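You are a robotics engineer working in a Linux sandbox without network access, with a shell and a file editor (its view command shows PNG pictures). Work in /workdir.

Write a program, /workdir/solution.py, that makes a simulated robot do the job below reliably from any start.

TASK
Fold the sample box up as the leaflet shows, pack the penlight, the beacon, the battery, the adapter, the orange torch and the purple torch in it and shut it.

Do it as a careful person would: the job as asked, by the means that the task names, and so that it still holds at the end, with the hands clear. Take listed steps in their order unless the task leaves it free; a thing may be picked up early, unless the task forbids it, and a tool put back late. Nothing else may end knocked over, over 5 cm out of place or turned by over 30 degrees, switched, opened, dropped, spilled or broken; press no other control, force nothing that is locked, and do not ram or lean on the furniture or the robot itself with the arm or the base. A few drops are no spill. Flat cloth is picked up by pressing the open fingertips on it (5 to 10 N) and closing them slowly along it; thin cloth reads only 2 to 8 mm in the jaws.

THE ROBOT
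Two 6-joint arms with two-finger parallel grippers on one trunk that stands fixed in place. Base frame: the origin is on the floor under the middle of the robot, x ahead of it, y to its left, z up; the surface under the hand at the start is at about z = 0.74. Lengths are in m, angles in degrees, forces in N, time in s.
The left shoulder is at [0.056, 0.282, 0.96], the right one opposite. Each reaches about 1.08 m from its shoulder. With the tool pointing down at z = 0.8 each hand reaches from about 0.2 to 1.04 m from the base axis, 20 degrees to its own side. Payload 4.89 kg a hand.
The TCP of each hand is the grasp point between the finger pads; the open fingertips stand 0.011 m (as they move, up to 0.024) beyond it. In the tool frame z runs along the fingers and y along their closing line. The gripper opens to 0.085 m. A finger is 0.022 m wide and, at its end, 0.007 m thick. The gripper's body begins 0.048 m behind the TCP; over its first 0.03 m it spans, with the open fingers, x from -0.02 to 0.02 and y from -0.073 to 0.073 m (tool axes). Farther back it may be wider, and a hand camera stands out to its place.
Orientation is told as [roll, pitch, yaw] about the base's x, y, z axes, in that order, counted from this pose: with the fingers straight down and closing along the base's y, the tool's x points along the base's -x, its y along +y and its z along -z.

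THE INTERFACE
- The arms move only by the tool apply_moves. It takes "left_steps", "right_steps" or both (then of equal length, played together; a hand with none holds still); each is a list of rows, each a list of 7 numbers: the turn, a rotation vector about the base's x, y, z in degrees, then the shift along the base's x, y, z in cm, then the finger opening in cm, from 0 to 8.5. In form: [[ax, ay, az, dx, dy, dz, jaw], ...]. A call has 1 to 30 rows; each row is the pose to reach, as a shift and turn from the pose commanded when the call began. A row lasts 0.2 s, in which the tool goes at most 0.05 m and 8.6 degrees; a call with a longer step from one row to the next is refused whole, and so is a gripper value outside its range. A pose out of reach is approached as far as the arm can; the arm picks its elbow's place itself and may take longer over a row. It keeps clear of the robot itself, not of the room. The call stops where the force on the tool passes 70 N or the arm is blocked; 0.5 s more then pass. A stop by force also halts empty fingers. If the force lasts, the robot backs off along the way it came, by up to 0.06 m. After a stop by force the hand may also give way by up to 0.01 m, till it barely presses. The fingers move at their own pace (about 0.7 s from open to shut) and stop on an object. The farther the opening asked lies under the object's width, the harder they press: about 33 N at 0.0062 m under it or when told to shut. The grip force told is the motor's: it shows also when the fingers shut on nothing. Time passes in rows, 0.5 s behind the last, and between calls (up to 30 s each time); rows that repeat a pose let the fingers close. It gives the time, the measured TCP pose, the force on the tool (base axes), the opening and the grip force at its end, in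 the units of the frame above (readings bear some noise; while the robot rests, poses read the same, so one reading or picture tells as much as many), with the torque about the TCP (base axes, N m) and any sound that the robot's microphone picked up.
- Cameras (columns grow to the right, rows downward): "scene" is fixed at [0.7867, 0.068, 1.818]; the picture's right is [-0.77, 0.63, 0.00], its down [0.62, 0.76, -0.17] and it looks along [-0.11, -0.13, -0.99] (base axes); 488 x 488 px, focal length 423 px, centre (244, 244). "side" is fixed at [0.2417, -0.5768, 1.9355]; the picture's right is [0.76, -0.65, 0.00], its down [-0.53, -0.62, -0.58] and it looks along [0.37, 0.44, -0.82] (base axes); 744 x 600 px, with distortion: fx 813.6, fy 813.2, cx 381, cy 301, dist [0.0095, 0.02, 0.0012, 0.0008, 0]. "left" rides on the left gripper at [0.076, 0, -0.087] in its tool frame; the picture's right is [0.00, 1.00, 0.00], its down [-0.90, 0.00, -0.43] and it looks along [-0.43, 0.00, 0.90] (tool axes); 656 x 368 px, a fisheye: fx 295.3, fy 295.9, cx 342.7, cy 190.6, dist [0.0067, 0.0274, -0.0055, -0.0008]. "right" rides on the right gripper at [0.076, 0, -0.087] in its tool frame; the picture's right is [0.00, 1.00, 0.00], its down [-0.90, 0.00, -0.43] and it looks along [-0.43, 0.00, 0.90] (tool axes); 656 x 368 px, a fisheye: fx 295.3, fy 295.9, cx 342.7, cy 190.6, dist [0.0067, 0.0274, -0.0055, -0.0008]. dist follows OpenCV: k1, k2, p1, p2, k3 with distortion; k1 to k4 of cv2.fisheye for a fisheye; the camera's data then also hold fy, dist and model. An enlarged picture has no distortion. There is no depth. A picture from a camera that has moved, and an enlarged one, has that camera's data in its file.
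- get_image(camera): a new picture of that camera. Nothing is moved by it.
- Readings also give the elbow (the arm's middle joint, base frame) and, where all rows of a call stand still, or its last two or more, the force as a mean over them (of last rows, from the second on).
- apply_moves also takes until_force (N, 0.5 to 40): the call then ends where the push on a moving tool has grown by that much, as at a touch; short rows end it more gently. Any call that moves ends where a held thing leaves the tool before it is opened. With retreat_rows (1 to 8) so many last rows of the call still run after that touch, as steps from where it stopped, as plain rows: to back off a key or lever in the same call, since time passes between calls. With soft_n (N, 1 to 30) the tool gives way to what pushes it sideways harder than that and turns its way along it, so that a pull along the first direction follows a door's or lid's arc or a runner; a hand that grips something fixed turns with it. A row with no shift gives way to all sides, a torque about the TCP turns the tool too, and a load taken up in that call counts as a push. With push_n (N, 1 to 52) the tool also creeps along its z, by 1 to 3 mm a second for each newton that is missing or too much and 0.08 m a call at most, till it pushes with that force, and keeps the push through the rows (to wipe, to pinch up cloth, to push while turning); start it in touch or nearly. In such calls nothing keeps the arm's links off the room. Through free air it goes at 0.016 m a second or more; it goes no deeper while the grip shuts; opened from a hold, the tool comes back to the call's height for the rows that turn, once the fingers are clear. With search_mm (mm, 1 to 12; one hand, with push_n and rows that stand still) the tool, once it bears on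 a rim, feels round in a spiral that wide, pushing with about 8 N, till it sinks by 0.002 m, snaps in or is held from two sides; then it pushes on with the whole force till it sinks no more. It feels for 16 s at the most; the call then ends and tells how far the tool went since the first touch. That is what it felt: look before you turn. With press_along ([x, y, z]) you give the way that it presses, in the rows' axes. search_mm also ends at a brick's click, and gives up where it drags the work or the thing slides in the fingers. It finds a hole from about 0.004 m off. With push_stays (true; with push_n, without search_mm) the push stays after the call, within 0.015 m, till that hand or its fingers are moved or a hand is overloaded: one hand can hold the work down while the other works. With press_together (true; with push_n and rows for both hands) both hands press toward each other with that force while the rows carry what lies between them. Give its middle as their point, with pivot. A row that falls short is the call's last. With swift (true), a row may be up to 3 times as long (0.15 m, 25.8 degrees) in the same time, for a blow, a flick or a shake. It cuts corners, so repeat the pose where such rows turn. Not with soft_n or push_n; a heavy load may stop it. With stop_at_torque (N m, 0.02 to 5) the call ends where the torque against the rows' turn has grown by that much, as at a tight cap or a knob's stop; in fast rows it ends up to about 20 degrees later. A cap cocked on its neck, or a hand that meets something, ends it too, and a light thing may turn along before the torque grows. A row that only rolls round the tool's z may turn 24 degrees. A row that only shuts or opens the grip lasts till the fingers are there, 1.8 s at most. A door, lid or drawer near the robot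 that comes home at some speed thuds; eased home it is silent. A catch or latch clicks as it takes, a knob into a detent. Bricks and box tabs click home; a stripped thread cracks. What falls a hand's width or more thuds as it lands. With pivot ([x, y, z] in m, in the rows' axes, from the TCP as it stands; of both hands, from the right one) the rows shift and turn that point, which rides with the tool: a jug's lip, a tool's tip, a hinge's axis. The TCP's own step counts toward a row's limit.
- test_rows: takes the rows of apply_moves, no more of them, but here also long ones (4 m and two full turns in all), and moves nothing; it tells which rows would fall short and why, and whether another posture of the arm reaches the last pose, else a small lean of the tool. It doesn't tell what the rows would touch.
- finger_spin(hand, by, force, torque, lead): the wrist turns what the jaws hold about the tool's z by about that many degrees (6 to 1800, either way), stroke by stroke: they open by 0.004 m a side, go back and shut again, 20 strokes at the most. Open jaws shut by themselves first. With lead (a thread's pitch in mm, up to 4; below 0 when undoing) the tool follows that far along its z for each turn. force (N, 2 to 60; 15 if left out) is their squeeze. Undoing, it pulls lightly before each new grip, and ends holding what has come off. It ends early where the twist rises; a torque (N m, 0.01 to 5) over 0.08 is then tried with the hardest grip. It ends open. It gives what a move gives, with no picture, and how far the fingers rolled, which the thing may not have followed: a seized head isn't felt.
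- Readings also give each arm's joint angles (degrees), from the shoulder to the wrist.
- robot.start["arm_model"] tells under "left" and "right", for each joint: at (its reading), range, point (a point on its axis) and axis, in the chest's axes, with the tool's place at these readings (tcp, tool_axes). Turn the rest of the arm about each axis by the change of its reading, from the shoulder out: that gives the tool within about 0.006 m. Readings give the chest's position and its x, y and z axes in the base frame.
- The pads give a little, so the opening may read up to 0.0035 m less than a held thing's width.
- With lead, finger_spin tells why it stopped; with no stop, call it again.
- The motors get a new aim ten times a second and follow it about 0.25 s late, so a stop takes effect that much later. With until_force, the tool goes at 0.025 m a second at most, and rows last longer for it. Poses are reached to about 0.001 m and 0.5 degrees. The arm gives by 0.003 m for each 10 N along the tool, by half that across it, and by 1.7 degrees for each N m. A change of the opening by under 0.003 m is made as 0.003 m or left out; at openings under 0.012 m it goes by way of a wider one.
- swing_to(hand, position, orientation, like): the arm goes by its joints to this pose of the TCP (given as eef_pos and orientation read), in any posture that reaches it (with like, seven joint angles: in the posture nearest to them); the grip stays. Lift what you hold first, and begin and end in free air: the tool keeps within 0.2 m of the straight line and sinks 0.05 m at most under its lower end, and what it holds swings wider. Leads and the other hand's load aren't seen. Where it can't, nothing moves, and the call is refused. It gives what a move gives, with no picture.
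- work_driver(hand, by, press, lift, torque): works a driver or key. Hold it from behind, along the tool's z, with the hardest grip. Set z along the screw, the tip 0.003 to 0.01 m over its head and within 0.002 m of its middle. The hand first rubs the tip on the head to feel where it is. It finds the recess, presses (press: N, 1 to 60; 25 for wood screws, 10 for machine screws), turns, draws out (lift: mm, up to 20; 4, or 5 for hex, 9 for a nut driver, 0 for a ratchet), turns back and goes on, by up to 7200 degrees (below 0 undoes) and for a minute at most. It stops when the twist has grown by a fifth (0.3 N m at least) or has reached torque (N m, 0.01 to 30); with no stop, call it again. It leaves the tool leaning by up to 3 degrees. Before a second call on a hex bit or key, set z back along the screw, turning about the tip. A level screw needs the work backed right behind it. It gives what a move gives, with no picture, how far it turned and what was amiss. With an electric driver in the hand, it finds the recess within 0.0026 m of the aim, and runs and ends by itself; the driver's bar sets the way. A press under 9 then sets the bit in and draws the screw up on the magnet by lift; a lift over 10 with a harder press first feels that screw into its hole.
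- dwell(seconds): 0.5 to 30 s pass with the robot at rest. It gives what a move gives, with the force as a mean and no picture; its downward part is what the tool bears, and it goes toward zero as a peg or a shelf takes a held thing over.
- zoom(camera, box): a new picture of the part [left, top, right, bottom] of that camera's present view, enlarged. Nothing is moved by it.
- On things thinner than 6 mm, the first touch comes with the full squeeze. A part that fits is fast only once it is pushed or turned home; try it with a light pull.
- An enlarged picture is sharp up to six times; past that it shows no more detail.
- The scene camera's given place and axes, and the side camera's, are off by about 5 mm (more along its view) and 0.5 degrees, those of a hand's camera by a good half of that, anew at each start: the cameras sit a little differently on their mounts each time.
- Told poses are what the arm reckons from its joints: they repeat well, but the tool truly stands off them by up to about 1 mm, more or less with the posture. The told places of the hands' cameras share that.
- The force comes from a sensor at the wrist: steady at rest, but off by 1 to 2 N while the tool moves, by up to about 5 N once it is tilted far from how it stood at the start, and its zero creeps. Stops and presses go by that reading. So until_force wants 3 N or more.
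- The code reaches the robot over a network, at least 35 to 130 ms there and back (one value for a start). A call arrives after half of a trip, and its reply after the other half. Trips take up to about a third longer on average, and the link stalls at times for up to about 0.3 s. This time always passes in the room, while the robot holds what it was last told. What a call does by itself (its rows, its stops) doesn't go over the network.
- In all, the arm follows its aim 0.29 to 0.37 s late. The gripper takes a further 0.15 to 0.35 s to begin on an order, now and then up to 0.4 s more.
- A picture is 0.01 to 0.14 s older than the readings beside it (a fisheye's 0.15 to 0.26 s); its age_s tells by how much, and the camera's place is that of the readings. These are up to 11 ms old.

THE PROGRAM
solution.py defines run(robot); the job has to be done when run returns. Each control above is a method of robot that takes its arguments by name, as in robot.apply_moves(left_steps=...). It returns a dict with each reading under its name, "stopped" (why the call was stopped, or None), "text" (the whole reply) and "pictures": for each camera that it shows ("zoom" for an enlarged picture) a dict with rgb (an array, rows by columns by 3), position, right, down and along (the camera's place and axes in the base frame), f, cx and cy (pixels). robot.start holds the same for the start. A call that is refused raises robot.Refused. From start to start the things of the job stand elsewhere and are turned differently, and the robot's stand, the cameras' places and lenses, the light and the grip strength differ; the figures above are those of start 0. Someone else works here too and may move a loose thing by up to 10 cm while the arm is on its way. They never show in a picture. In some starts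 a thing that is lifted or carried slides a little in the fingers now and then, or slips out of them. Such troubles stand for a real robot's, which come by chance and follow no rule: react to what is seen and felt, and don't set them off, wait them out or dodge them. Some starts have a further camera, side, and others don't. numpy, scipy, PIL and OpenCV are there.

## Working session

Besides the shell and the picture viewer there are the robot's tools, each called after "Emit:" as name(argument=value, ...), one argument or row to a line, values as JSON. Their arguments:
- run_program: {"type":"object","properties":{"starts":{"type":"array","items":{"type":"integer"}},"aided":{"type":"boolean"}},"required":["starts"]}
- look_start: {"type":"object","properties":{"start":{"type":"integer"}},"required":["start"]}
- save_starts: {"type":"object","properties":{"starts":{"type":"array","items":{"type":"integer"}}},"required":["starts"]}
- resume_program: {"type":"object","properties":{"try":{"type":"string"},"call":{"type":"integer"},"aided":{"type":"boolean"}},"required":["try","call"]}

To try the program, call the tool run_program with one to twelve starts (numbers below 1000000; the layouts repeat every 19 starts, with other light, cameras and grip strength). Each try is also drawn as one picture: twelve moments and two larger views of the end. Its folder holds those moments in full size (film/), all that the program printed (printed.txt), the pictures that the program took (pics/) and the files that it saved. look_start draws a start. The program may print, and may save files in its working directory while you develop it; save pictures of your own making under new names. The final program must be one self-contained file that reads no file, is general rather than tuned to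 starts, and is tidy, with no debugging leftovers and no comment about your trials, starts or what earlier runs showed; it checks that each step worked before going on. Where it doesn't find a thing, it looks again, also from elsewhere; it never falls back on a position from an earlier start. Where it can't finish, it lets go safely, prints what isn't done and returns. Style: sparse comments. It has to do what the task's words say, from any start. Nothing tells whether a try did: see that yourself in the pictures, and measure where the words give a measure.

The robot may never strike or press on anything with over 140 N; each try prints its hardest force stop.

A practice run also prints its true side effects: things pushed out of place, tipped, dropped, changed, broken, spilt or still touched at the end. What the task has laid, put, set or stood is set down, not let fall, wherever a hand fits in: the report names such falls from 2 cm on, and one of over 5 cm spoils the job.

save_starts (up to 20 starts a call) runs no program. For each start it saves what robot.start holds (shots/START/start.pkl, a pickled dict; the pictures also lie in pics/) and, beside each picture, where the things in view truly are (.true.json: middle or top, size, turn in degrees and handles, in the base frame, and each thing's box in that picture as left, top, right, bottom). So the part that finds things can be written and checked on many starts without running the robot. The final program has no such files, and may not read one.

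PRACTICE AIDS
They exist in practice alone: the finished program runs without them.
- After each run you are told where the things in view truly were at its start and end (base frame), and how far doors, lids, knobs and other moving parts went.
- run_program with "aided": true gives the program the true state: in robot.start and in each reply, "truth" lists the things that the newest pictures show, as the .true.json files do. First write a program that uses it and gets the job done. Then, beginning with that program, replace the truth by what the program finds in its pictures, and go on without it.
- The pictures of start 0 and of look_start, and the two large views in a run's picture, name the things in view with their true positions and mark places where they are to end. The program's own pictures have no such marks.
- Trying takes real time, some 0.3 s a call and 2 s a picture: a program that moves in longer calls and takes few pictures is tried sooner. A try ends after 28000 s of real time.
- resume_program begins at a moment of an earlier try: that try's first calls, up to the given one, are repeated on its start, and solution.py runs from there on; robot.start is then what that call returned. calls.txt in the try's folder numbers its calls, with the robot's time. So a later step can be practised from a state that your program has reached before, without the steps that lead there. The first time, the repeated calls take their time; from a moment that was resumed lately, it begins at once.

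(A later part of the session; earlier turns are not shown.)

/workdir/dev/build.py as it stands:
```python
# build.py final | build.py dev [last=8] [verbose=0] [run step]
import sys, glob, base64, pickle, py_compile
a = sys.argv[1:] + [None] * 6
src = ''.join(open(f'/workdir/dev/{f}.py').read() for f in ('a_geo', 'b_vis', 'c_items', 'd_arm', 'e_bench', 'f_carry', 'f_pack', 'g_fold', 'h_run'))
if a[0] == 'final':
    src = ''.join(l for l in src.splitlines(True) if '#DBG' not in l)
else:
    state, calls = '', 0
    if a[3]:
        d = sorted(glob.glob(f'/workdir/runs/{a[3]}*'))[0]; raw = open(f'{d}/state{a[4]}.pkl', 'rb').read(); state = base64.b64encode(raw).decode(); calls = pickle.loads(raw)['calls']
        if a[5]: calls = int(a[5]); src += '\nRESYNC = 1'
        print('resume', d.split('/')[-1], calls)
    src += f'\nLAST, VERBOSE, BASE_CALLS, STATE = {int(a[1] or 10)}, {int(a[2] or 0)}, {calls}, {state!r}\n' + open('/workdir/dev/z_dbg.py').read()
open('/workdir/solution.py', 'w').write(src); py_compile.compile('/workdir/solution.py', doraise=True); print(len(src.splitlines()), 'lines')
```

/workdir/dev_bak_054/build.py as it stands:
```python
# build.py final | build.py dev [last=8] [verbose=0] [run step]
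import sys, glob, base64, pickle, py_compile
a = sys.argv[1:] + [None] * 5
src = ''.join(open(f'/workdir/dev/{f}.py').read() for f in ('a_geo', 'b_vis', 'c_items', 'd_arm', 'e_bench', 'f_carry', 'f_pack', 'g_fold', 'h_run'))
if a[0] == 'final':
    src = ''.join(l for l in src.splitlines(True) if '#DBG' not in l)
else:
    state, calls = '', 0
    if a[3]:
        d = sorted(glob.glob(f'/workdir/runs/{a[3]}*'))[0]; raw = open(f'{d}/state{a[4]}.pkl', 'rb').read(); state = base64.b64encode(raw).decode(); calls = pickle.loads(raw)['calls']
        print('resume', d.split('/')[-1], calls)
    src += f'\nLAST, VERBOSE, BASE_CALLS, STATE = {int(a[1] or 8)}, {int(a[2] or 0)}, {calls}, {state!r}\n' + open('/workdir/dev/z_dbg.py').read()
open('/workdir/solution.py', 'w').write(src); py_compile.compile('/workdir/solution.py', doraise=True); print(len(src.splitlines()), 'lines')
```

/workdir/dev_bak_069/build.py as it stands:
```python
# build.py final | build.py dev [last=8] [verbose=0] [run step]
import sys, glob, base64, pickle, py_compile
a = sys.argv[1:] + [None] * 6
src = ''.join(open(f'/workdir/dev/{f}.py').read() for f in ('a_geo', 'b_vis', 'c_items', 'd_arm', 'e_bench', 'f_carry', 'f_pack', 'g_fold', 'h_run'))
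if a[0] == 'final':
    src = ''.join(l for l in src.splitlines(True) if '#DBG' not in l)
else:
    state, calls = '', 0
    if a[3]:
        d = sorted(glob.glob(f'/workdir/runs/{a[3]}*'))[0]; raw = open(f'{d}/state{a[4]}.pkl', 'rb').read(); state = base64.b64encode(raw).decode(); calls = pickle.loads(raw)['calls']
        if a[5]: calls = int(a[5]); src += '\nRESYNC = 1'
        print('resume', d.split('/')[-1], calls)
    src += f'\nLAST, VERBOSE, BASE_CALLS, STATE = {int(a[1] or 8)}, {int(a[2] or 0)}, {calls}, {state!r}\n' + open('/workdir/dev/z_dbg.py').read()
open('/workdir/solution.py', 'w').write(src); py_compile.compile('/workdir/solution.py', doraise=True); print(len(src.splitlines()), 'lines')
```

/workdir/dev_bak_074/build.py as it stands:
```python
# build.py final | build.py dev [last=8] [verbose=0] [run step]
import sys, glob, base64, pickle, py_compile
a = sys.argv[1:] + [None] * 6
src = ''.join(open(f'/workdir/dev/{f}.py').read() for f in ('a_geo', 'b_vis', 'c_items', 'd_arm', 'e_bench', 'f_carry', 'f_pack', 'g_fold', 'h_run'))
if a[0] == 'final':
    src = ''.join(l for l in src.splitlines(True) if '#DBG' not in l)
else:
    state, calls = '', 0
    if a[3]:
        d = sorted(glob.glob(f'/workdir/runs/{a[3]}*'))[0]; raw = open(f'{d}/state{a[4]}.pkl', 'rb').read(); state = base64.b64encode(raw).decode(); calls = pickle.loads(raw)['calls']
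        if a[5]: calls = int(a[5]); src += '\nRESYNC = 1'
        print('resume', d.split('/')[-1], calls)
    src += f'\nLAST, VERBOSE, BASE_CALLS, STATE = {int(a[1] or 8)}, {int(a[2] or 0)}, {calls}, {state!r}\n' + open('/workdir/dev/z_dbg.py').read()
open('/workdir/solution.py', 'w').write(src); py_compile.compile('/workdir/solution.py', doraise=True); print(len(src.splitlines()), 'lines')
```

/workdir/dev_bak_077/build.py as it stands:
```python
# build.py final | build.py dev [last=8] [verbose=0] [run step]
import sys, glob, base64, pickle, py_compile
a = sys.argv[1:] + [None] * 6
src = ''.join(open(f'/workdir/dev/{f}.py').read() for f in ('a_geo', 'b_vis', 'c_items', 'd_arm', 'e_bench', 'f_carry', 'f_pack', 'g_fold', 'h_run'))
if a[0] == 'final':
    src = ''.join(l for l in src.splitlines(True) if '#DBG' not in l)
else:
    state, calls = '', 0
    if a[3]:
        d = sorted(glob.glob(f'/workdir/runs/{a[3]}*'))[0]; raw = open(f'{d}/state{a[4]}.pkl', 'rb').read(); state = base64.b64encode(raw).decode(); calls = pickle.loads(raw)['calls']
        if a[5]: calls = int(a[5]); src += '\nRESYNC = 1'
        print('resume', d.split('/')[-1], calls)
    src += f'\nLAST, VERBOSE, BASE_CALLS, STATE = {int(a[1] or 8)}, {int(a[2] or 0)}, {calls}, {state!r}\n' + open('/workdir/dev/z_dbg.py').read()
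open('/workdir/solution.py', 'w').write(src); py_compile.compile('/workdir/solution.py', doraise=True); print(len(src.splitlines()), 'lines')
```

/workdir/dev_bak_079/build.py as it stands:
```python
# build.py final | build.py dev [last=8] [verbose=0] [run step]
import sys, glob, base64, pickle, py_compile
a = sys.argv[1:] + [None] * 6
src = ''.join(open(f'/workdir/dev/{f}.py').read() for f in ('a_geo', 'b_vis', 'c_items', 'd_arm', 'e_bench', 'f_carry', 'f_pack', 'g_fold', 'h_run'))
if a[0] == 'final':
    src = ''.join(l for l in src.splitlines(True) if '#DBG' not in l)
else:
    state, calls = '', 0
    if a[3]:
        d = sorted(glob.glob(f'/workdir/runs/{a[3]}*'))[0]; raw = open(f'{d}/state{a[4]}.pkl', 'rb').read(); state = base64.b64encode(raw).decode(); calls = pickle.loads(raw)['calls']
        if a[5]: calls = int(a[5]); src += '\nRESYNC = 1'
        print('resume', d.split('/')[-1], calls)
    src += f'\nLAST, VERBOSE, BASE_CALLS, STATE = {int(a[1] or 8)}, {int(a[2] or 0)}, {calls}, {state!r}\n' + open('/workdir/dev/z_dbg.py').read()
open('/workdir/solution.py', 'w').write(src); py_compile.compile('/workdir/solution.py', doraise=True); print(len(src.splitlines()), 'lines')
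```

Emit:
resume_program(
  try="080_start58",
  call=222,
  aided=true,
)

```text
start 58: the program ran to its end; ended at 1012 s after 262 calls; force stops 0; side effects: none; picture: runs/081_start58/film.png
truly, at the start (base frame, m): sample box middle [0.62, -0.182, 0.741], turned -5.0 degrees; penlight middle [0.651, 0.302, 0.749], turned -40.0 degrees; sample box inside top [0.62, -0.18, 0.743], turned -5.0 degrees; beacon middle [0.884, 0.322, 0.753], turned 3.0 degrees; battery middle [0.758, 0.243, 0.748], turned -129.0 degrees; adapter middle [0.814, -0.505, 0.751], turned -67.0 degrees; torch middle [0.543, -0.462, 0.751], turned -17.0 degrees; torch middle [0.645, -0.481, 0.751], turned -20.0 degrees; sample box left front ear middle [0.5, -0.29, 0.741], turned to -0.0 degrees (shut 90.0, open 0.0); sample box inner wall middle [0.606, -0.353, 0.741], turned to 0.0 degrees (shut 90.0, open 0.0); sample box wall top middle [0.608, -0.326, 0.741], turned to -0.0 degrees (shut 90.0, open 0.0); sample box front wall middle [0.61, -0.298, 0.741], turned to -0.0 degrees (shut 90.0, open 0.0); sample box lid middle [0.639, 0.044, 0.741], turned to 0.0 degrees (shut 90.0, open 0.0); sample box lid flap middle [0.648, 0.151, 0.741], turned to 0.0 degrees (shut 90.0, open 0.0); sample box left lid wing middle [0.539, 0.056, 0.741], turned to 0.0 degrees (shut 90.0, open 0.0); sample box left side middle [0.509, -0.173, 0.741], turned to 0.0 degrees (shut 90.0, open 0.0)
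truly, at the end (base frame, m): sample box middle [0.618, -0.147, 0.741], turned -5.0 degrees; penlight middle [0.622, -0.077, 0.752], turned -5.0 degrees; sample box inside top [0.619, -0.145, 0.743], turned -5.0 degrees; beacon middle [0.626, -0.198, 0.756], turned -92.0 degrees; battery middle [0.659, -0.167, 0.751], turned 172.0 degrees; adapter middle [0.571, -0.162, 0.754], turned 173.0 degrees; torch middle [0.58, -0.117, 0.754], turned 0.0 degrees; torch middle [0.654, -0.126, 0.754], turned 0.0 degrees; sample box wall top middle [0.611, -0.235, 0.79], turned to 94.8 degrees (shut 90.0, open 0.0); sample box front wall middle [0.61, -0.238, 0.766], turned to 89.4 degrees (shut 90.0, open 0.0); sample box left front ear middle [0.553, -0.23, 0.766], turned to 89.6 degrees (shut 90.0, open 0.0); sample box inner wall middle [0.611, -0.231, 0.766], turned to 84.3 degrees (shut 90.0, open 0.0); sample box lid flap middle [0.611, -0.227, 0.769], turned to 86.6 degrees (shut 90.0, open 0.0); sample box lid middle [0.619, -0.14, 0.79], turned to 93.0 degrees (shut 90.0, open 0.0); sample box left side middle [0.532, -0.139, 0.766], turned to 89.9 degrees (shut 90.0, open 0.0); sample box left lid wing middle [0.538, -0.136, 0.771], turned to 92.2 degrees (shut 90.0, open 0.0)
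truly, parts that move: sample box left front ear turns from 90 (shut) to 0 (open) degrees: -0 at the start, -0 to 89.6 on the way, 89.6 at the end; sample box inner wall turns from 90 (shut) to 0 (open) degrees: 0 at the start, 0 to 91.1 on the way, 84.3 at the end; sample box wall top turns from 90 (shut) to 0 (open) degrees: -0 at the start, -0 to 94.9 on the way, 94.8 at the end; sample box front wall turns from 90 (shut) to 0 (open) degrees: -0 at the start, -0 to 89.5 on the way, 89.4 at the end; sample box lid turns from 90 (shut) to 0 (open) degrees: 0 at the start, -2.1 to 93 on the way, 93 at the end; sample box lid flap turns from 90 (shut) to 0 (open) degrees: 0 at the start, 0 to 106.2 on the way, 86.6 at the end; sample box left lid wing turns from 90 (shut) to 0 (open) degrees: 0 at the start, 0 to 154.7 on the way, 92.2 at the end; sample box left side turns from 90 (shut) to 0 (open) degrees: 0 at the start, 0 to 90 on the way, 89.9 at the end
Trouble: injected at fold
Trouble: injected at swing_lid
done
```

```bash
cd /workdir/dev; python3 lg.py 081 | cut -c1-170; cat ../runs/081_start58/printed.txt
```

```text
##### 081_start58
[222 522s] == 7
[230 538s] locate [618.1 -178.2 -4.9] err [2.1 -11.1] m231 c1 base=29 back=0/31 flap=33/32 nbe=96/93 fbe=93/94
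[241 559s] peel edge -1.4 end -0.8/53
[246 581s] FAILED injected at fold ['fold_wings:1439', 'fold_panels:1253', 'g:1709']
[257 598s] locate [617.8 -180.4 -4.8] err [1.7 1.7] m616 c1 back=29 nw=-0/0 fw=93
[265 616s] locate [617.4 -180. -4.9] err [1.3 -10.9] m191 c1 back=0/30 nw=-5/0
[281 657s] peel edge 0.9 end 0.4/55
[293 690s] locate [616.6 -179.9 -4.9] err [0.5 -10.9] m125 c0 back=0/30 flap=46/44 nw=93/92
[293 690s] == 8
[299 706s] FAILED injected at swing_lid ['stand_up:1448', 'g:1709']
[310 721s] locate [620.3 -145. -5.2] err [2.1 2.2] m626 c4 back=30 lid=0/-2 flap=51/39
[310 721s] == 9
[313 726s] locate [621.2 -144.6 -4.7] err [3. 2.6] m230 c2 flap=51/39
[316 729s] locate [620.9 -144.4 -5.1] err [2.6 2.9] m145 c0 flap=51/39
[316 729s] survey
[320 736s] found penlight [653.3 300. ] err [2.3 -2. ] size [121.6 19.4] slant 0.35 doubt 0.3
[323 742s] picked penlight left w17.5
[328 750s] locate [620.4 -145. -4.8] err [2.2 2.2] m393 c1
[332 757s] set it True dz -1.2 w26.4
[335 760s] locate [620.1 -145.5 -4.8] err [1.9 1.7] m200 c0
[338 763s] locate [619.4 -145.7 -5.2] err [1.2 1.5] m146 c2
[338 763s] survey pe pen[-3 67 12]
[349 784s] found beacon [884.8 323.9] err [0.8 1.9] size [43. 41.5] slant 0.34 doubt 0.5
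[352 791s] picked beacon left w43.9
[358 801s] locate [619.8 -144.9 -4.6] err [1.6 2.2] m253 c1
[362 808s] set it True dz -0.8 w53.6
[366 815s] locate [620.2 -145.5 -4.9] err [2.1 1.7] m204 c1
[369 818s] locate [619.2 -145.3 -5.3] err [1.1 1.8] m147 c0
[369 818s] survey pebe bea[12 -51 16]
[372 824s] found battery [761.8 248.4] err [3.8 5.4] size [45.4 28. ] slant 0.34 doubt 0.6
[375 830s] picked battery left w26.0
[381 838s] locate [619.6 -145.1 -5. ] err [1.4 2.1] m272 c0
[385 846s] set it True dz 0.0 w34.8
[389 851s] locate [620.1 -145.6 -4.8] err [1.9 1.6] m220 c2
[392 854s] locate [619.4 -145.5 -5.3] err [1.2 1.6] m147 c0
[392 854s] survey pebeba bat[40 -17 11]
[396 864s] found adapter [806.2 -493.6] err [-7.8 11.4] size [45.3 36.2] slant 0.34 doubt 0.0
[399 870s] picked adapter right w34.0
[404 877s] locate [620.9 -144.3 -5. ] err [2.6 2.9] m539 c1 flap=59
[408 884s] set it True dz 0.3 w42.8
[411 888s] locate [621. -144.4 -4.7] err [2.7 2.8] m211 c1 flap=59/39
[414 891s] locate [620.8 -144.3 -5.2] err [2.5 2.9] m145 c1 flap=59/39 fbe=100/94
[414 891s] survey pebebaa ada[-48 -20 14]
[417 896s] found orange torch [549.4 -460.3] err [6.4 1.7] size [67.9 30.9] slant 0.35 doubt 1.1
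[420 902s] picked orange torch right w26.0
[425 908s] locate [621.5 -144.1 -4.9] err [3.3 3.2] m584 c1 flap=63 fbe=100/94
[429 916s] set it True dz -1.5 w34.8
[432 919s] locate [621.3 -144.6 -4.6] err [3.1 2.7] m219 c1 flap=63/39
[435 922s] locate [620.9 -144.5 -5.1] err [2.7 2.7] m148 c1 flap=63/39 fbe=100/94
[435 922s] survey pebebaao tor[-43 24 14]
[438 927s] found purple torch [651.6 -478.7] err [6.6 2.3] size [69.8 32.2] slant 0.35 doubt 0.0
[441 934s] picked purple torch right w25.6
[446 940s] locate [620.7 -144.3 -5.1] err [2.4 2.9] m518 c0 flap=67 fbe=96/94
[450 948s] set it True dz -0.4 w35.2
[453 951s] locate [621.2 -144.7 -4.6] err [3. 2.5] m223 c0 flap=68/39
[456 954s] locate [620.9 -144.2 -5.1] err [2.6 3.1] m147 c0 flap=68/39
[456 954s] survey pebebaaopu tor[30 21 14]
[456 954s] extents pen[-1.9 3.3 60. 60. ] bea[2.5 3.1 33. -70.5] bat[-1.5 -1. 67.5 -30. ] ada[-4.2 1. 58.5 -34.5] ora[-5.5 1.9 72. 12. ] pur[-2.3 -0.7 67.5 9. ]
[456 954s] == a
[461 960s] locate [618.4 -144.4 -5.7] err [0.1 2.6] m517 c0 flap=76/39
[484 1012s] locate [621. -145.3 -4.9] err [2.8 2. ] m630 c0 top=90/95 inner=90/84 back=88 lid=91/93 flap=90/87 nw=90/92
[484 1012s] done
Trouble: injected at fold
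Trouble: injected at swing_lid
done
```

```bash
cd /workdir/dev; python3 build.py dev 10 0
```

```text
1703 lines
```

Emit:
run_program(
  starts=[70,71,72,73,74,75,76,80,81,84,86,88],
  aided=true,
)

```text
start 70: the program ran to its end; ended at 894 s after 437 calls; force stops 0; side effects: none; picture: runs/082_start70/film.png
truly, at the start (base frame, m): sample box middle [0.696, 0.012, 0.741], turned -18.0 degrees; penlight middle [0.64, 0.393, 0.749], turned -23.0 degrees; sample box inside top [0.696, 0.014, 0.743], turned -18.0 degrees; beacon middle [0.905, 0.109, 0.753], turned 83.0 degrees; battery middle [0.929, 0.362, 0.748], turned -21.0 degrees; adapter middle [0.87, -0.182, 0.751], turned -12.0 degrees; torch middle [0.663, -0.265, 0.751], turned -18.0 degrees; torch middle [0.607, -0.349, 0.751], turned 28.0 degrees; sample box left back ear middle [0.625, 0.156, 0.741], turned to 0.0 degrees (shut 90.0, open 0.0); sample box left lid wing middle [0.669, 0.263, 0.741], turned to 0.0 degrees (shut 90.0, open 0.0); sample box inner wall middle [0.644, -0.151, 0.741], turned to 0.0 degrees (shut 90.0, open 0.0); sample box wall top middle [0.652, -0.125, 0.741], turned to -0.0 degrees (shut 90.0, open 0.0); sample box left side middle [0.59, 0.046, 0.741], turned to 0.0 degrees (shut 90.0, open 0.0); sample box back wall middle [0.731, 0.123, 0.741], turned to -0.0 degrees (shut 90.0, open 0.0); sample box front wall middle [0.66, -0.098, 0.741], turned to -0.0 degrees (shut 90.0, open 0.0); sample box lid middle [0.764, 0.229, 0.741], turned to 0.0 degrees (shut 90.0, open 0.0)
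truly, at the end (base frame, m): sample box middle [0.694, 0.013, 0.741], turned -18.0 degrees; penlight middle [0.712, 0.077, 0.752], turned -18.0 degrees; sample box inside top [0.695, 0.015, 0.743], turned -18.0 degrees; beacon middle [0.689, -0.041, 0.756], turned -99.0 degrees; battery middle [0.733, -0.018, 0.751], turned -20.0 degrees; adapter middle [0.66, 0.0, 0.754], turned -21.0 degrees; torch middle [0.663, 0.048, 0.754], turned -14.0 degrees; torch middle [0.733, 0.025, 0.754], turned -14.0 degrees; sample box wall top middle [0.667, -0.071, 0.791], turned to 87.0 degrees (shut 90.0, open 0.0); sample box front wall middle [0.666, -0.074, 0.766], turned to 89.4 degrees (shut 90.0, open 0.0); sample box left front ear middle [0.612, -0.053, 0.766], turned to 89.6 degrees (shut 90.0, open 0.0); sample box inner wall middle [0.668, -0.068, 0.767], turned to 92.1 degrees (shut 90.0, open 0.0); sample box lid flap middle [0.669, -0.063, 0.769], turned to 86.8 degrees (shut 90.0, open 0.0); sample box right front ear middle [0.721, -0.089, 0.766], turned to 89.6 degrees (shut 90.0, open 0.0); sample box lid middle [0.696, 0.02, 0.79], turned to 92.9 degrees (shut 90.0, open 0.0); sample box left side middle [0.612, 0.04, 0.766], turned to 89.9 degrees (shut 90.0, open 0.0)
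truly, parts that move: sample box left back ear turns from 90 (shut) to 0 (open) degrees: 0 at the start, -75.4 to 158.8 on the way, 90.4 at the end; sample box left lid wing turns from 90 (shut) to 0 (open) degrees: 0 at the start, 0 to 157.6 on the way, 93.9 at the end; sample box inner wall turns from 90 (shut) to 0 (open) degrees: 0 at the start, 0 to 106.4 on the way, 92.1 at the end; sample box wall top turns from 90 (shut) to 0 (open) degrees: -0 at the start, -0.5 to 97.3 on the way, 87 at the end; sample box left side turns from 90 (shut) to 0 (open) degrees: 0 at the start, 0 to 159.9 on the way, 89.9 at the end; sample box back wall turns from 90 (shut) to 0 (open) degrees: -0 at the start, -0.1 to 90.6 on the way, 87.4 at the end; sample box front wall turns from 90 (shut) to 0 (open) degrees: -0 at the start, -0.1 to 90.5 on the way, 89.4 at the end; sample box lid turns from 90 (shut) to 0 (open) degrees: 0 at the start, -1.3 to 92.9 on the way, 92.9 at the end
done

start 71: the program ran to its end; ended at 877 s after 437 calls; force stops 0; side effects: none; picture: runs/082_start71/film.png
truly, at the start (base frame, m): sample box middle [0.635, -0.135, 0.741], turned -1.0 degrees; penlight middle [0.89, 0.328, 0.749], turned -140.0 degrees; sample box inside top [0.636, -0.133, 0.743], turned -1.0 degrees; beacon middle [0.666, 0.362, 0.753], turned -137.0 degrees; battery middle [0.657, 0.279, 0.748], turned 159.0 degrees; adapter middle [0.866, -0.291, 0.751], turned 99.0 degrees; torch middle [0.561, -0.383, 0.751], turned -42.0 degrees; torch middle [0.787, -0.4, 0.751], turned -3.0 degrees; sample box left front ear middle [0.522, -0.25, 0.741], turned to -0.0 degrees (shut 90.0, open 0.0); sample box lid flap middle [0.641, 0.199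, 0.741], turned to 0.0 degrees (shut 90.0, open 0.0); sample box wall top middle [0.633, -0.279, 0.741], turned to -0.0 degrees (shut 90.0, open 0.0); sample box front wall middle [0.633, -0.251, 0.741], turned to -0.0 degrees (shut 90.0, open 0.0); sample box inner wall middle [0.632, -0.306, 0.741], turned to 0.0 degrees (shut 90.0, open 0.0); sample box left side middle [0.524, -0.133, 0.741], turned to 0.0 degrees (shut 90.0, open 0.0); sample box lid middle [0.639, 0.093, 0.741], turned to 0.0 degrees (shut 90.0, open 0.0); sample box left lid wing middle [0.538, 0.098, 0.741], turned to 0.0 degrees (shut 90.0, open 0.0)
truly, at the end (base frame, m): sample box middle [0.632, -0.133, 0.741], turned -1.0 degrees; penlight middle [0.633, -0.068, 0.752], turned 180.0 degrees; sample box inside top [0.632, -0.131, 0.743], turned -1.0 degrees; beacon middle [0.643, -0.184, 0.756], turned 124.0 degrees; battery middle [0.673, -0.152, 0.751], turned 176.0 degrees; adapter middle [0.602, -0.154, 0.754], turned -2.0 degrees; torch middle [0.594, -0.109, 0.754], turned 5.0 degrees; torch middle [0.666, -0.109, 0.754], turned 0.0 degrees; sample box wall top middle [0.63, -0.221, 0.791], turned to 88.4 degrees (shut 90.0, open 0.0); sample box front wall middle [0.63, -0.225, 0.766], turned to 89.4 degrees (shut 90.0, open 0.0); sample box left front ear middle [0.572, -0.22, 0.766], turned to 89.6 degrees (shut 90.0, open 0.0); sample box inner wall middle [0.63, -0.217, 0.767], turned to 90.7 degrees (shut 90.0, open 0.0); sample box lid flap middle [0.63, -0.213, 0.769], turned to 86.7 degrees (shut 90.0, open 0.0); sample box lid middle [0.632, -0.126, 0.79], turned to 92.9 degrees (shut 90.0, open 0.0); sample box left side middle [0.545, -0.131, 0.766], turned to 89.9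 degrees (shut 90.0, open 0.0); sample box left lid wing middle [0.551, -0.127, 0.771], turned to 93.5 degrees (shut 90.0, open 0.0)
truly, parts that move: sample box left front ear turns from 90 (shut) to 0 (open) degrees: -0 at the start, -76.5 to 146 on the way, 89.6 at the end; sample box lid flap turns from 90 (shut) to 0 (open) degrees: 0 at the start, 0 to 98.8 on the way, 86.7 at the end; sample box wall top turns from 90 (shut) to 0 (open) degrees: -0 at the start, -0 to 97.6 on the way, 88.4 at the end; sample box front wall turns from 90 (shut) to 0 (open) degrees: -0 at the start, -0.1 to 90.5 on the way, 89.4 at the end; sample box inner wall turns from 90 (shut) to 0 (open) degrees: 0 at the start, 0 to 106.5 on the way, 90.7 at the end; sample box left side turns from 90 (shut) to 0 (open) degrees: 0 at the start, 0 to 160.2 on the way, 89.9 at the end; sample box lid turns from 90 (shut) to 0 (open) degrees: 0 at the start, -1.3 to 92.9 on the way, 92.9 at the end; sample box left lid wing turns from 90 (shut) to 0 (open) degrees: 0 at the start, 0 to 157.2 on the way, 93.5 at the end
done

start 72: the program ran to its end; ended at 967 s after 480 calls; force stops 0; side effects: none; picture: runs/082_start72/film.png
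truly, at the start (base frame, m): sample box middle [0.743, -0.067, 0.741], turned 18.0 degrees; penlight middle [0.816, 0.341, 0.749], turned 121.0 degrees; sample box inside top [0.742, -0.066, 0.743], turned 18.0 degrees; beacon middle [0.889, 0.145, 0.753], turned 0.0 degrees; battery middle [0.657, 0.352, 0.748], turned -178.0 degrees; adapter middle [0.773, -0.317, 0.751], turned 176.0 degrees; torch middle [0.613, -0.281, 0.751], turned -6.0 degrees; torch middle [0.825, -0.394, 0.751], turned -4.0 degrees; sample box left front ear middle [0.674, -0.214, 0.741], turned to -0.0 degrees (shut 90.0, open 0.0); sample box inner wall middle [0.796, -0.231, 0.741], turned to 0.0 degrees (shut 90.0, open 0.0); sample box wall top middle [0.787, -0.205, 0.741], turned to -0.0 degrees (shut 90.0, open 0.0); sample box front wall middle [0.779, -0.178, 0.741], turned to -0.0 degrees (shut 90.0, open 0.0); sample box lid flap middle [0.639, 0.25, 0.741], turned to 0.0 degrees (shut 90.0, open 0.0); sample box left lid wing middle [0.575, 0.12, 0.741], turned to 0.0 degrees (shut 90.0, open 0.0); sample box lid middle [0.672, 0.149, 0.741], turned to 0.0 degrees (shut 90.0, open 0.0); sample box left side middle [0.637, -0.102, 0.741], turned to 0.0 degrees (shut 90.0, open 0.0)
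truly, at the end (base frame, m): sample box middle [0.72, -0.064, 0.741], turned 18.0 degrees; penlight middle [0.699, -0.004, 0.752], turned -161.0 degrees; sample box inside top [0.72, -0.063, 0.743], turned 18.0 degrees; beacon middle [0.746, -0.111, 0.756], turned -73.0 degrees; battery middle [0.765, -0.07, 0.751], turned -165.0 degrees; adapter middle [0.684, -0.099, 0.754], turned -163.0 degrees; torch middle [0.674, -0.053, 0.754], turned 18.0 degrees; torch middle [0.745, -0.031, 0.754], turned 19.0 degrees; sample box wall top middle [0.747, -0.149, 0.791], turned to 87.0 degrees (shut 90.0, open 0.0); sample box front wall middle [0.748, -0.152, 0.766], turned to 89.4 degrees (shut 90.0, open 0.0); sample box left front ear middle [0.692, -0.166, 0.766], turned to 89.6 degrees (shut 90.0, open 0.0); sample box inner wall middle [0.746, -0.145, 0.767], turned to 92.1 degrees (shut 90.0, open 0.0); sample box lid flap middle [0.744, -0.141, 0.769], turned to 86.8 degrees (shut 90.0, open 0.0); sample box right front ear middle [0.802, -0.131, 0.766], turned to 89.6 degrees (shut 90.0, open 0.0); sample box lid middle [0.718, -0.057, 0.79], turned to 92.8 degrees (shut 90.0, open 0.0); sample box left side middle [0.638, -0.09, 0.766], turned to 89.9 degrees (shut 90.0, open 0.0)
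truly, parts that move: sample box left front ear turns from 90 (shut) to 0 (open) degrees: -0 at the start, -76.8 to 145 on the way, 89.6 at the end; sample box inner wall turns from 90 (shut) to 0 (open) degrees: 0 at the start, 0 to 104.4 on the way, 92.1 at the end; sample box wall top turns from 90 (shut) to 0 (open) degrees: -0 at the start, -0 to 97.4 on the way, 87 at the end; sample box front wall turns from 90 (shut) to 0 (open) degrees: -0 at the start, -0.1 to 90.5 on the way, 89.4 at the end; sample box lid flap turns from 90 (shut) to 0 (open) degrees: 0 at the start, 0 to 100.7 on the way, 86.8 at the end; sample box left lid wing turns from 90 (shut) to 0 (open) degrees: 0 at the start, 0 to 157.6 on the way, 94.1 at the end; sample box lid turns from 90 (shut) to 0 (open) degrees: 0 at the start, -1.3 to 92.8 on the way, 92.8 at the end; sample box left side turns from 90 (shut) to 0 (open) degrees: 0 at the start, 0 to 160.3 on the way, 89.9 at the end
done

start 73: the program ran to its end; ended at 900 s after 456 calls; force stops 0; side effects: none; picture: runs/082_start73/film.png
truly, at the start (base frame, m): sample box middle [0.669, -0.096, 0.741], turned 21.0 degrees; penlight middle [0.915, 0.254, 0.749], turned -90.0 degrees; sample box inside top [0.668, -0.095, 0.743], turned 21.0 degrees; beacon middle [0.844, 0.279, 0.753], turned 169.0 degrees; battery middle [0.733, 0.291, 0.748], turned 98.0 degrees; adapter middle [0.823, -0.353, 0.751], turned 179.0 degrees; torch middle [0.686, -0.319, 0.751], turned 2.0 degrees; torch middle [0.789, -0.432, 0.751], turned 1.0 degrees; sample box right lid wing middle [0.681, 0.155, 0.741], turned to 0.0 degrees (shut 90.0, open 0.0); sample box lid flap middle [0.549, 0.215, 0.741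], turned to 0.0 degrees (shut 90.0, open 0.0); sample box lid middle [0.587, 0.116, 0.741], turned to 0.0 degrees (shut 90.0, open 0.0); sample box left front ear middle [0.607, -0.246, 0.741], turned to -0.0 degrees (shut 90.0, open 0.0); sample box right back ear middle [0.731, 0.051, 0.741], turned to 0.0 degrees (shut 90.0, open 0.0); sample box left side middle [0.565, -0.136, 0.741], turned to 0.0 degrees (shut 90.0, open 0.0); sample box front wall middle [0.71, -0.205, 0.741], turned to -0.0 degrees (shut 90.0, open 0.0); sample box wall top middle [0.72, -0.231, 0.741], turned to -0.0 degrees (shut 90.0, open 0.0)
truly, at the end (base frame, m): sample box middle [0.666, -0.096, 0.741], turned 21.0 degrees; penlight middle [0.641, -0.034, 0.752], turned 20.0 degrees; sample box inside top [0.665, -0.094, 0.743], turned 21.0 degrees; beacon middle [0.693, -0.141, 0.756], turned 100.0 degrees; battery middle [0.713, -0.098, 0.751], turned -160.0 degrees; adapter middle [0.633, -0.132, 0.754], turned -160.0 degrees; torch middle [0.62, -0.086, 0.754], turned 22.0 degrees; torch middle [0.689, -0.06, 0.754], turned 22.0 degrees; sample box wall top middle [0.697, -0.178, 0.791], turned to 88.1 degrees (shut 90.0, open 0.0); sample box front wall middle [0.698, -0.181, 0.766], turned to 89.4 degrees (shut 90.0, open 0.0); sample box left front ear middle [0.644, -0.199, 0.766], turned to 89.6 degrees (shut 90.0, open 0.0); sample box inner wall middle [0.696, -0.175, 0.767], turned to 91.0 degrees (shut 90.0, open 0.0); sample box lid flap middle [0.694, -0.171, 0.766], turned to 85.9 degrees (shut 90.0, open 0.0); sample box right front ear middle [0.751, -0.158, 0.766], turned to 89.6 degrees (shut 90.0, open 0.0); sample box lid middle [0.663, -0.089, 0.789],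 turned to 93.8 degrees (shut 90.0, open 0.0); sample box left side middle [0.585, -0.126, 0.766], turned to 89.9 degrees (shut 90.0, open 0.0)
truly, parts that move: sample box right lid wing turns from 90 (shut) to 0 (open) degrees: 0 at the start, 0 to 158.8 on the way, 94.6 at the end; sample box lid flap turns from 90 (shut) to 0 (open) degrees: 0 at the start, 0 to 103.6 on the way, 85.9 at the end; sample box lid turns from 90 (shut) to 0 (open) degrees: 0 at the start, -1.4 to 93.8 on the way, 93.8 at the end; sample box left front ear turns from 90 (shut) to 0 (open) degrees: -0 at the start, -76.3 to 144.4 on the way, 89.6 at the end; sample box right back ear turns from 90 (shut) to 0 (open) degrees: 0 at the start, -72.8 to 161.3 on the way, 90 at the end; sample box left side turns from 90 (shut) to 0 (open) degrees: 0 at the start, 0 to 160.1 on the way, 89.9 at the end; sample box front wall turns from 90 (shut) to 0 (open) degrees: -0 at the start, -0.1 to 90.5 on the way, 89.4 at the end; sample box wall top turns from 90 (shut) to 0 (open) degrees: -0 at the start, -0 to 97.2 on the way, 88.1 at the end
done

start 74: the program ran to its end; ended at 934 s after 466 calls; force stops 0; side effects: none; picture: runs/082_start74/film.png
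truly, at the start (base frame, m): sample box middle [0.717, -0.151, 0.741], turned 16.0 degrees; penlight middle [0.704, 0.267, 0.749], turned 131.0 degrees; sample box inside top [0.717, -0.149, 0.743], turned 16.0 degrees; beacon middle [0.537, 0.17, 0.753], turned 56.0 degrees; battery middle [0.853, 0.232, 0.748], turned -115.0 degrees; adapter middle [0.621, -0.538, 0.751], turned 105.0 degrees; torch middle [0.586, -0.365, 0.751], turned 11.0 degrees; torch middle [0.687, -0.443, 0.751], turned -15.0 degrees; sample box lid middle [0.656, 0.068, 0.741], turned to -0.0 degrees (shut 90.0, open 0.0); sample box right lid wing middle [0.753, 0.098, 0.741], turned to 0.0 degrees (shut 90.0, open 0.0); sample box lid flap middle [0.628, 0.171, 0.741], turned to -0.0 degrees (shut 90.0, open 0.0); sample box left lid wing middle [0.558, 0.044, 0.741], turned to 0.0 degrees (shut 90.0, open 0.0); sample box back wall middle [0.686, -0.039, 0.741], turned to 0.0 degrees (shut 90.0, open 0.0); sample box right back ear middle [0.793, -0.01, 0.741], turned to 0.0 degrees (shut 90.0, open 0.0); sample box left back ear middle [0.579, -0.069, 0.741], turned to 0.0 degrees (shut 90.0, open 0.0); sample box right side middle [0.824, -0.121, 0.741], turned to 0.0 degrees (shut 90.0, open 0.0)
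truly, at the end (base frame, m): sample box middle [0.698, -0.144, 0.741], turned 15.0 degrees; penlight middle [0.678, -0.081, 0.752], turned -164.0 degrees; sample box inside top [0.698, -0.142, 0.743], turned 15.0 degrees; beacon middle [0.723, -0.19, 0.756], turned -18.0 degrees; battery middle [0.749, -0.15, 0.751], turned -167.0 degrees; adapter middle [0.674, -0.173, 0.754], turned 14.0 degrees; torch middle [0.652, -0.13, 0.754], turned 18.0 degrees; torch middle [0.725, -0.112, 0.754], turned 18.0 degrees; sample box wall top middle [0.722, -0.229, 0.791], turned to 88.1 degrees (shut 90.0, open 0.0); sample box front wall middle [0.723, -0.232, 0.766], turned to 89.4 degrees (shut 90.0, open 0.0); sample box left front ear middle [0.667, -0.244, 0.766], turned to 89.6 degrees (shut 90.0, open 0.0); sample box inner wall middle [0.721, -0.225, 0.767], turned to 91.1 degrees (shut 90.0, open 0.0); sample box lid flap middle [0.72, -0.221, 0.769], turned to 86.6 degrees (shut 90.0, open 0.0); sample box right front ear middle [0.777, -0.214, 0.766], turned to 89.6 degrees (shut 90.0, open 0.0); sample box lid middle [0.697, -0.137, 0.79], turned to 93.1 degrees (shut 90.0, open 0.0); sample box left side middle [0.615, -0.166, 0.766], turned to 89.9 degrees (shut 90.0, open 0.0)
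truly, parts that move: sample box lid turns from 90 (shut) to 0 (open) degrees: -0 at the start, -1.3 to 93.1 on the way, 93.1 at the end; sample box right lid wing turns from 90 (shut) to 0 (open) degrees: 0 at the start, 0 to 155.8 on the way, 92.9 at the end; sample box lid flap turns from 90 (shut) to 0 (open) degrees: -0 at the start, -0 to 105.8 on the way, 86.6 at the end; sample box left lid wing turns from 90 (shut) to 0 (open) degrees: 0 at the start, 0 to 156.1 on the way, 93.2 at the end; sample box back wall turns from 90 (shut) to 0 (open) degrees: 0 at the start, -0.1 to 90.6 on the way, 87.5 at the end; sample box right back ear turns from 90 (shut) to 0 (open) degrees: 0 at the start, -72.4 to 158.3 on the way, 93.8 at the end; sample box left back ear turns from 90 (shut) to 0 (open) degrees: 0 at the start, -77 to 158.9 on the way, 93.6 at the end; sample box right side turns from 90 (shut) to 0 (open) degrees: 0 at the start, 0 to 158.9 on the way, 89.9 at the end
done

start 75: the program ran to its end; ended at 946 s after 452 calls; force stops 0; side effects: none; picture: runs/082_start75/film.png
truly, at the start (base frame, m): sample box middle [0.74, -0.105, 0.741], turned 27.0 degrees; penlight middle [0.848, 0.186, 0.749], turned 67.0 degrees; sample box inside top [0.739, -0.104, 0.743], turned 27.0 degrees; beacon middle [0.971, 0.262, 0.753], turned -6.0 degrees; battery middle [0.592, 0.334, 0.748], turned -156.0 degrees; adapter middle [0.881, -0.337, 0.751], turned 179.0 degrees; torch middle [0.61, -0.342, 0.751], turned 6.0 degrees; torch middle [0.689, -0.432, 0.751], turned 20.0 degrees; sample box lid flap middle [0.591, 0.193, 0.741], turned to 0.0 degrees (shut 90.0, open 0.0); sample box lid middle [0.638, 0.098, 0.741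], turned to 0.0 degrees (shut 90.0, open 0.0); sample box right lid wing middle [0.727, 0.146, 0.741], turned to 0.0 degrees (shut 90.0, open 0.0); sample box left front ear middle [0.693, -0.26, 0.741], turned to -0.0 degrees (shut 90.0, open 0.0); sample box left side middle [0.641, -0.155, 0.741], turned to 0.0 degrees (shut 90.0, open 0.0); sample box left lid wing middle [0.546, 0.055, 0.741], turned to 0.0 degrees (shut 90.0, open 0.0); sample box back wall middle [0.688, -0.001, 0.741], turned to -0.0 degrees (shut 90.0, open 0.0); sample box right back ear middle [0.787, 0.048, 0.741], turned to 0.0 degrees (shut 90.0, open 0.0)
truly, at the end (base frame, m): sample box middle [0.727, -0.095, 0.741], turned 26.0 degrees; penlight middle [0.697, -0.037, 0.752], turned -153.0 degrees; sample box inside top [0.726, -0.094, 0.743], turned 26.0 degrees; beacon middle [0.76, -0.137, 0.756], turned -40.0 degrees; battery middle [0.773, -0.093, 0.751], turned -156.0 degrees; adapter middle [0.697, -0.134, 0.754], turned -155.0 degrees; torch middle [0.68, -0.091, 0.754], turned 28.0 degrees; torch middle [0.746, -0.058, 0.754], turned 28.0 degrees; sample box wall top middle [0.766, -0.175, 0.791], turned to 87.6 degrees (shut 90.0, open 0.0); sample box front wall middle [0.767, -0.178, 0.766], turned to 89.4 degrees (shut 90.0, open 0.0); sample box left front ear middle [0.714, -0.2, 0.766], turned to 89.6 degrees (shut 90.0, open 0.0); sample box inner wall middle [0.764, -0.171, 0.767], turned to 91.6 degrees (shut 90.0, open 0.0); sample box lid flap middle [0.762, -0.167, 0.768], turned to 86.4 degrees (shut 90.0, open 0.0); sample box right front ear middle [0.817, -0.15, 0.766], turned to 89.6 degrees (shut 90.0, open 0.0); sample box lid middle [0.724, -0.089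, 0.789], turned to 93.3 degrees (shut 90.0, open 0.0); sample box left side middle [0.649, -0.133, 0.766], turned to 89.9 degrees (shut 90.0, open 0.0)
truly, parts that move: sample box lid flap turns from 90 (shut) to 0 (open) degrees: 0 at the start, 0 to 106.9 on the way, 86.4 at the end; sample box lid turns from 90 (shut) to 0 (open) degrees: 0 at the start, -1.3 to 93.3 on the way, 93.3 at the end; sample box right lid wing turns from 90 (shut) to 0 (open) degrees: 0 at the start, 0 to 154.6 on the way, 92.2 at the end; sample box left front ear turns from 90 (shut) to 0 (open) degrees: -0 at the start, -76.1 to 143.4 on the way, 89.6 at the end; sample box left side turns from 90 (shut) to 0 (open) degrees: 0 at the start, 0 to 160.1 on the way, 89.9 at the end; sample box left lid wing turns from 90 (shut) to 0 (open) degrees: 0 at the start, 0 to 156.6 on the way, 93.4 at the end; sample box back wall turns from 90 (shut) to 0 (open) degrees: -0 at the start, -0.1 to 90.6 on the way, 87.5 at the end; sample box right back ear turns from 90 (shut) to 0 (open) degrees: 0 at the start, -71.9 to 159 on the way, 94 at the end
done

start 76: the program ran to its end; ended at 987 s after 512 calls; force stops 0; side effects: none; picture: runs/082_start76/film.png
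truly, at the start (base frame, m): sample box middle [0.8, -0.042, 0.741], turned 7.0 degrees; penlight middle [0.579, 0.196, 0.749], turned -118.0 degrees; sample box inside top [0.8, -0.04, 0.743], turned 7.0 degrees; beacon middle [0.918, 0.212, 0.753], turned 97.0 degrees; battery middle [0.7, 0.375, 0.748], turned -42.0 degrees; adapter middle [0.718, -0.4, 0.751], turned -104.0 degrees; torch middle [0.652, -0.242, 0.751], turned -15.0 degrees; torch middle [0.754, -0.304, 0.751], turned -12.0 degrees; sample box left lid wing middle [0.673, 0.176, 0.741], turned to 0.0 degrees (shut 90.0, open 0.0); sample box left front ear middle [0.704, -0.171, 0.741], turned to -0.0 degrees (shut 90.0, open 0.0); sample box left back ear middle [0.677, 0.061, 0.741], turned to 0.0 degrees (shut 90.0, open 0.0); sample box inner wall middle [0.82, -0.212, 0.741], turned to -0.0 degrees (shut 90.0, open 0.0); sample box lid flap middle [0.762, 0.29, 0.741], turned to 0.0 degrees (shut 90.0, open 0.0); sample box wall top middle [0.817, -0.185, 0.741], turned to -0.0 degrees (shut 90.0, open 0.0); sample box lid middle [0.774, 0.184, 0.741], turned to 0.0 degrees (shut 90.0, open 0.0); sample box front wall middle [0.814, -0.157, 0.741], turned to -0.0 degrees (shut 90.0, open 0.0)
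truly, at the end (base frame, m): sample box middle [0.745, -0.076, 0.741], turned 6.0 degrees; penlight middle [0.738, -0.012, 0.752], turned -173.0 degrees; sample box inside top [0.745, -0.074, 0.743], turned 6.0 degrees; beacon middle [0.76, -0.127, 0.756], turned 12.0 degrees; battery middle [0.793, -0.09, 0.751], turned 4.0 degrees; adapter middle [0.702, -0.103, 0.754], turned -175.0 degrees; torch middle [0.702, -0.055, 0.754], turned 6.0 degrees; torch middle [0.777, -0.048, 0.754], turned 8.0 degrees; sample box wall top middle [0.754, -0.164, 0.791], turned to 85.9 degrees (shut 90.0, open 0.0); sample box front wall middle [0.754, -0.167, 0.766], turned to 89.4 degrees (shut 90.0, open 0.0); sample box left front ear middle [0.697, -0.17, 0.766], turned to 89.6 degrees (shut 90.0, open 0.0); sample box inner wall middle [0.753, -0.16, 0.767], turned to 93.3 degrees (shut 90.0, open 0.0); sample box lid flap middle [0.753, -0.156, 0.77], turned to 87.0 degrees (shut 90.0, open 0.0); sample box right front ear middle [0.811, -0.158, 0.766], turned to 89.6 degrees (shut 90.0, open 0.0); short cell middle [0.795, -0.6, 0.748], turned 10.0 degrees; white gear middle [0.715, -0.635, 0.746], turned -90.0 degrees
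truly, parts that move: sample box left lid wing turns from 90 (shut) to 0 (open) degrees: 0 at the start, 0 to 157 on the way, 93.6 at the end; sample box left front ear turns from 90 (shut) to 0 (open) degrees: -0 at the start, -74.4 to 145.3 on the way, 89.6 at the end; sample box left back ear turns from 90 (shut) to 0 (open) degrees: 0 at the start, -74.4 to 157.4 on the way, 93 at the end; sample box inner wall turns from 90 (shut) to 0 (open) degrees: -0 at the start, -0 to 108.7 on the way, 93.3 at the end; sample box lid flap turns from 90 (shut) to 0 (open) degrees: 0 at the start, 0 to 102.2 on the way, 87 at the end; sample box wall top turns from 90 (shut) to 0 (open) degrees: -0 at the start, -0 to 97.9 on the way, 85.9 at the end; sample box lid turns from 90 (shut) to 0 (open) degrees: 0 at the start, -1.4 to 92.6 on the way, 92.6 at the end; sample box front wall turns from 90 (shut) to 0 (open) degrees: -0 at the start, -0.1 to 90.5 on the way, 89.4 at the end
done

start 80: the program ran to its end; ended at 938 s after 478 calls; force stops 0; side effects: none; picture: runs/082_start80/film.png
truly, at the start (base frame, m): sample box middle [0.643, -0.09, 0.741], turned 13.0 degrees; penlight middle [0.774, 0.275, 0.749], turned -144.0 degrees; sample box inside top [0.643, -0.089, 0.743], turned 13.0 degrees; beacon middle [0.793, 0.175, 0.753], turned 6.0 degrees; battery middle [1.008, 0.333, 0.748], turned 150.0 degrees; adapter middle [0.692, -0.411, 0.751], turned -34.0 degrees; torch middle [0.584, -0.33, 0.751], turned -22.0 degrees; torch middle [0.784, -0.342, 0.751], turned -26.0 degrees; sample box inner wall middle [0.682, -0.257, 0.741], turned to 0.0 degrees (shut 90.0, open 0.0); sample box left front ear middle [0.562,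 -0.23, 0.741], turned to -0.0 degrees (shut 90.0, open 0.0); sample box wall top middle [0.676, -0.231, 0.741], turned to -0.0 degrees (shut 90.0, open 0.0); sample box front wall middle [0.67, -0.204, 0.741], turned to -0.0 degrees (shut 90.0, open 0.0); sample box lid middle [0.591, 0.131, 0.741], turned to 0.0 degrees (shut 90.0, open 0.0); sample box right lid wing middle [0.689, 0.157, 0.741], turned to 0.0 degrees (shut 90.0, open 0.0); sample box lid flap middle [0.566, 0.234, 0.741], turned to 0.0 degrees (shut 90.0, open 0.0); sample box back wall middle [0.616, 0.023, 0.741], turned to -0.0 degrees (shut 90.0, open 0.0)
truly, at the end (base frame, m): sample box middle [0.636, -0.089, 0.741], turned 13.0 degrees; penlight middle [0.619, -0.025, 0.752], turned -165.0 degrees; sample box inside top [0.635, -0.087, 0.743], turned 13.0 degrees; beacon middle [0.658, -0.138, 0.756], turned -70.0 degrees; battery middle [0.679, -0.097, 0.751], turned -168.0 degrees; adapter middle [0.614, -0.117, 0.754], turned 11.0 degrees; torch middle [0.591, -0.074, 0.754], turned 14.0 degrees; torch middle [0.663, -0.058, 0.754], turned 16.0 degrees; sample box wall top middle [0.656, -0.175, 0.791], turned to 88.3 degrees (shut 90.0, open 0.0); sample box front wall middle [0.656, -0.178, 0.766], turned to 89.4 degrees (shut 90.0, open 0.0); sample box left front ear middle [0.6, -0.188, 0.766], turned to 89.6 degrees (shut 90.0, open 0.0); sample box inner wall middle [0.655, -0.172, 0.767], turned to 90.9 degrees (shut 90.0, open 0.0); sample box lid flap middle [0.654, -0.167, 0.768], turned to 86.6 degrees (shut 90.0, open 0.0); sample box right front ear middle [0.711, -0.162, 0.766], turned to 89.6 degrees (shut 90.0, open 0.0); short cell middle [0.745, -0.65, 0.748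], turned 10.0 degrees; sample box lid middle [0.634, -0.082, 0.789], turned to 93.1 degrees (shut 90.0, open 0.0)
truly, parts that move: sample box inner wall turns from 90 (shut) to 0 (open) degrees: 0 at the start, 0 to 104.2 on the way, 90.9 at the end; sample box left front ear turns from 90 (shut) to 0 (open) degrees: -0 at the start, -77.2 to 147 on the way, 89.6 at the end; sample box wall top turns from 90 (shut) to 0 (open) degrees: -0 at the start, -0 to 97.4 on the way, 88.3 at the end; sample box front wall turns from 90 (shut) to 0 (open) degrees: -0 at the start, -0.1 to 90.5 on the way, 89.4 at the end; sample box lid turns from 90 (shut) to 0 (open) degrees: 0 at the start, -1.3 to 93.1 on the way, 93.1 at the end; sample box right lid wing turns from 90 (shut) to 0 (open) degrees: 0 at the start, 0 to 155.6 on the way, 92.7 at the end; sample box lid flap turns from 90 (shut) to 0 (open) degrees: 0 at the start, 0 to 106.2 on the way, 86.6 at the end; sample box back wall turns from 90 (shut) to 0 (open) degrees: -0 at the start, -0.1 to 90.6 on the way, 87.6 at the end
done

start 81: the program ran to its end; ended at 1073 s after 531 calls; force stops 0; side effects: none; picture: runs/082_start81/film.png
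truly, at the start (base frame, m): sample box middle [0.764, -0.169, 0.741], turned -19.0 degrees; penlight middle [0.729, 0.263, 0.749], turned -85.0 degrees; sample box inside top [0.764, -0.167, 0.743], turned -19.0 degrees; beacon middle [0.647, 0.1, 0.753], turned 21.0 degrees; battery middle [0.959, 0.237, 0.748], turned -12.0 degrees; adapter middle [0.975, -0.218, 0.751], turned 65.0 degrees; torch middle [0.648, -0.426, 0.751], turned -24.0 degrees; torch middle [0.889, -0.458, 0.751], turned 33.0 degrees; sample box inner wall middle [0.707, -0.331, 0.741], turned to 0.0 degrees (shut 90.0, open 0.0); sample box wall top middle [0.716, -0.305, 0.741], turned to -0.0 degrees (shut 90.0, open 0.0); sample box left lid wing middle [0.745, 0.082, 0.741], turned to 0.0 degrees (shut 90.0, open 0.0); sample box left front ear middle [0.62, -0.243, 0.741], turned to -0.0 degrees (shut 90.0, open 0.0); sample box front wall middle [0.725, -0.279, 0.741], turned to -0.0 degrees (shut 90.0, open 0.0); sample box lid flap middle [0.875, 0.146, 0.741], turned to 0.0 degrees (shut 90.0, open 0.0); sample box right front ear middle [0.829, -0.317, 0.741], turned to -0.0 degrees (shut 90.0, open 0.0); sample box lid middle [0.84, 0.045, 0.741], turned to 0.0 degrees (shut 90.0, open 0.0)
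truly, at the end (base frame, m): sample box middle [0.702, -0.036, 0.741], turned -21.0 degrees; penlight middle [0.725, 0.029, 0.752], turned -20.0 degrees; sample box inside top [0.703, -0.035, 0.743], turned -21.0 degrees; beacon middle [0.693, -0.085, 0.756], turned -90.0 degrees; battery middle [0.74, -0.068, 0.751], turned -22.0 degrees; adapter middle [0.664, -0.043, 0.754], turned -23.0 degrees; torch middle [0.673, 0.002, 0.754], turned -17.0 degrees; torch middle [0.741, -0.024, 0.754], turned -17.0 degrees; sample box wall top middle [0.67, -0.119, 0.791], turned to 87.0 degrees (shut 90.0, open 0.0); sample box front wall middle [0.669, -0.122, 0.766], turned to 89.4 degrees (shut 90.0, open 0.0); sample box left front ear middle [0.617, -0.098, 0.766], turned to 89.6 degrees (shut 90.0, open 0.0); sample box inner wall middle [0.672, -0.115, 0.767], turned to 92.2 degrees (shut 90.0, open 0.0); sample box lid flap middle [0.673, -0.111, 0.769], turned to 86.6 degrees (shut 90.0, open 0.0); sample box right front ear middle [0.724, -0.139, 0.766], turned to 89.6 degrees (shut 90.0, open 0.0); sample box lid middle [0.705, -0.03, 0.79], turned to 93.1 degrees (shut 90.0, open 0.0); sample box left side middle [0.622, -0.005, 0.766], turned to 90.3 degrees (shut 90.0, open 0.0)
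truly, parts that move: sample box inner wall turns from 90 (shut) to 0 (open) degrees: 0 at the start, 0 to 106.7 on the way, 92.2 at the end; sample box wall top turns from 90 (shut) to 0 (open) degrees: -0 at the start, -0 to 97.4 on the way, 87 at the end; sample box left lid wing turns from 90 (shut) to 0 (open) degrees: 0 at the start, 0 to 157.4 on the way, 93.9 at the end; sample box left front ear turns from 90 (shut) to 0 (open) degrees: -0 at the start, -76.5 to 146.3 on the way, 89.6 at the end; sample box front wall turns from 90 (shut) to 0 (open) degrees: -0 at the start, -0.1 to 90.5 on the way, 89.4 at the end; sample box lid flap turns from 90 (shut) to 0 (open) degrees: 0 at the start, 0 to 103.6 on the way, 86.6 at the end; sample box right front ear turns from 90 (shut) to 0 (open) degrees: -0 at the start, -74.9 to 147.9 on the way, 89.6 at the end; sample box lid turns from 90 (shut) to 0 (open) degrees: 0 at the start, -1.2 to 93.1 on the way, 93.1 at the end
done

start 84: the program ran to its end; ended at 879 s after 445 calls; force stops 0; side effects: none; picture: runs/082_start84/film.png
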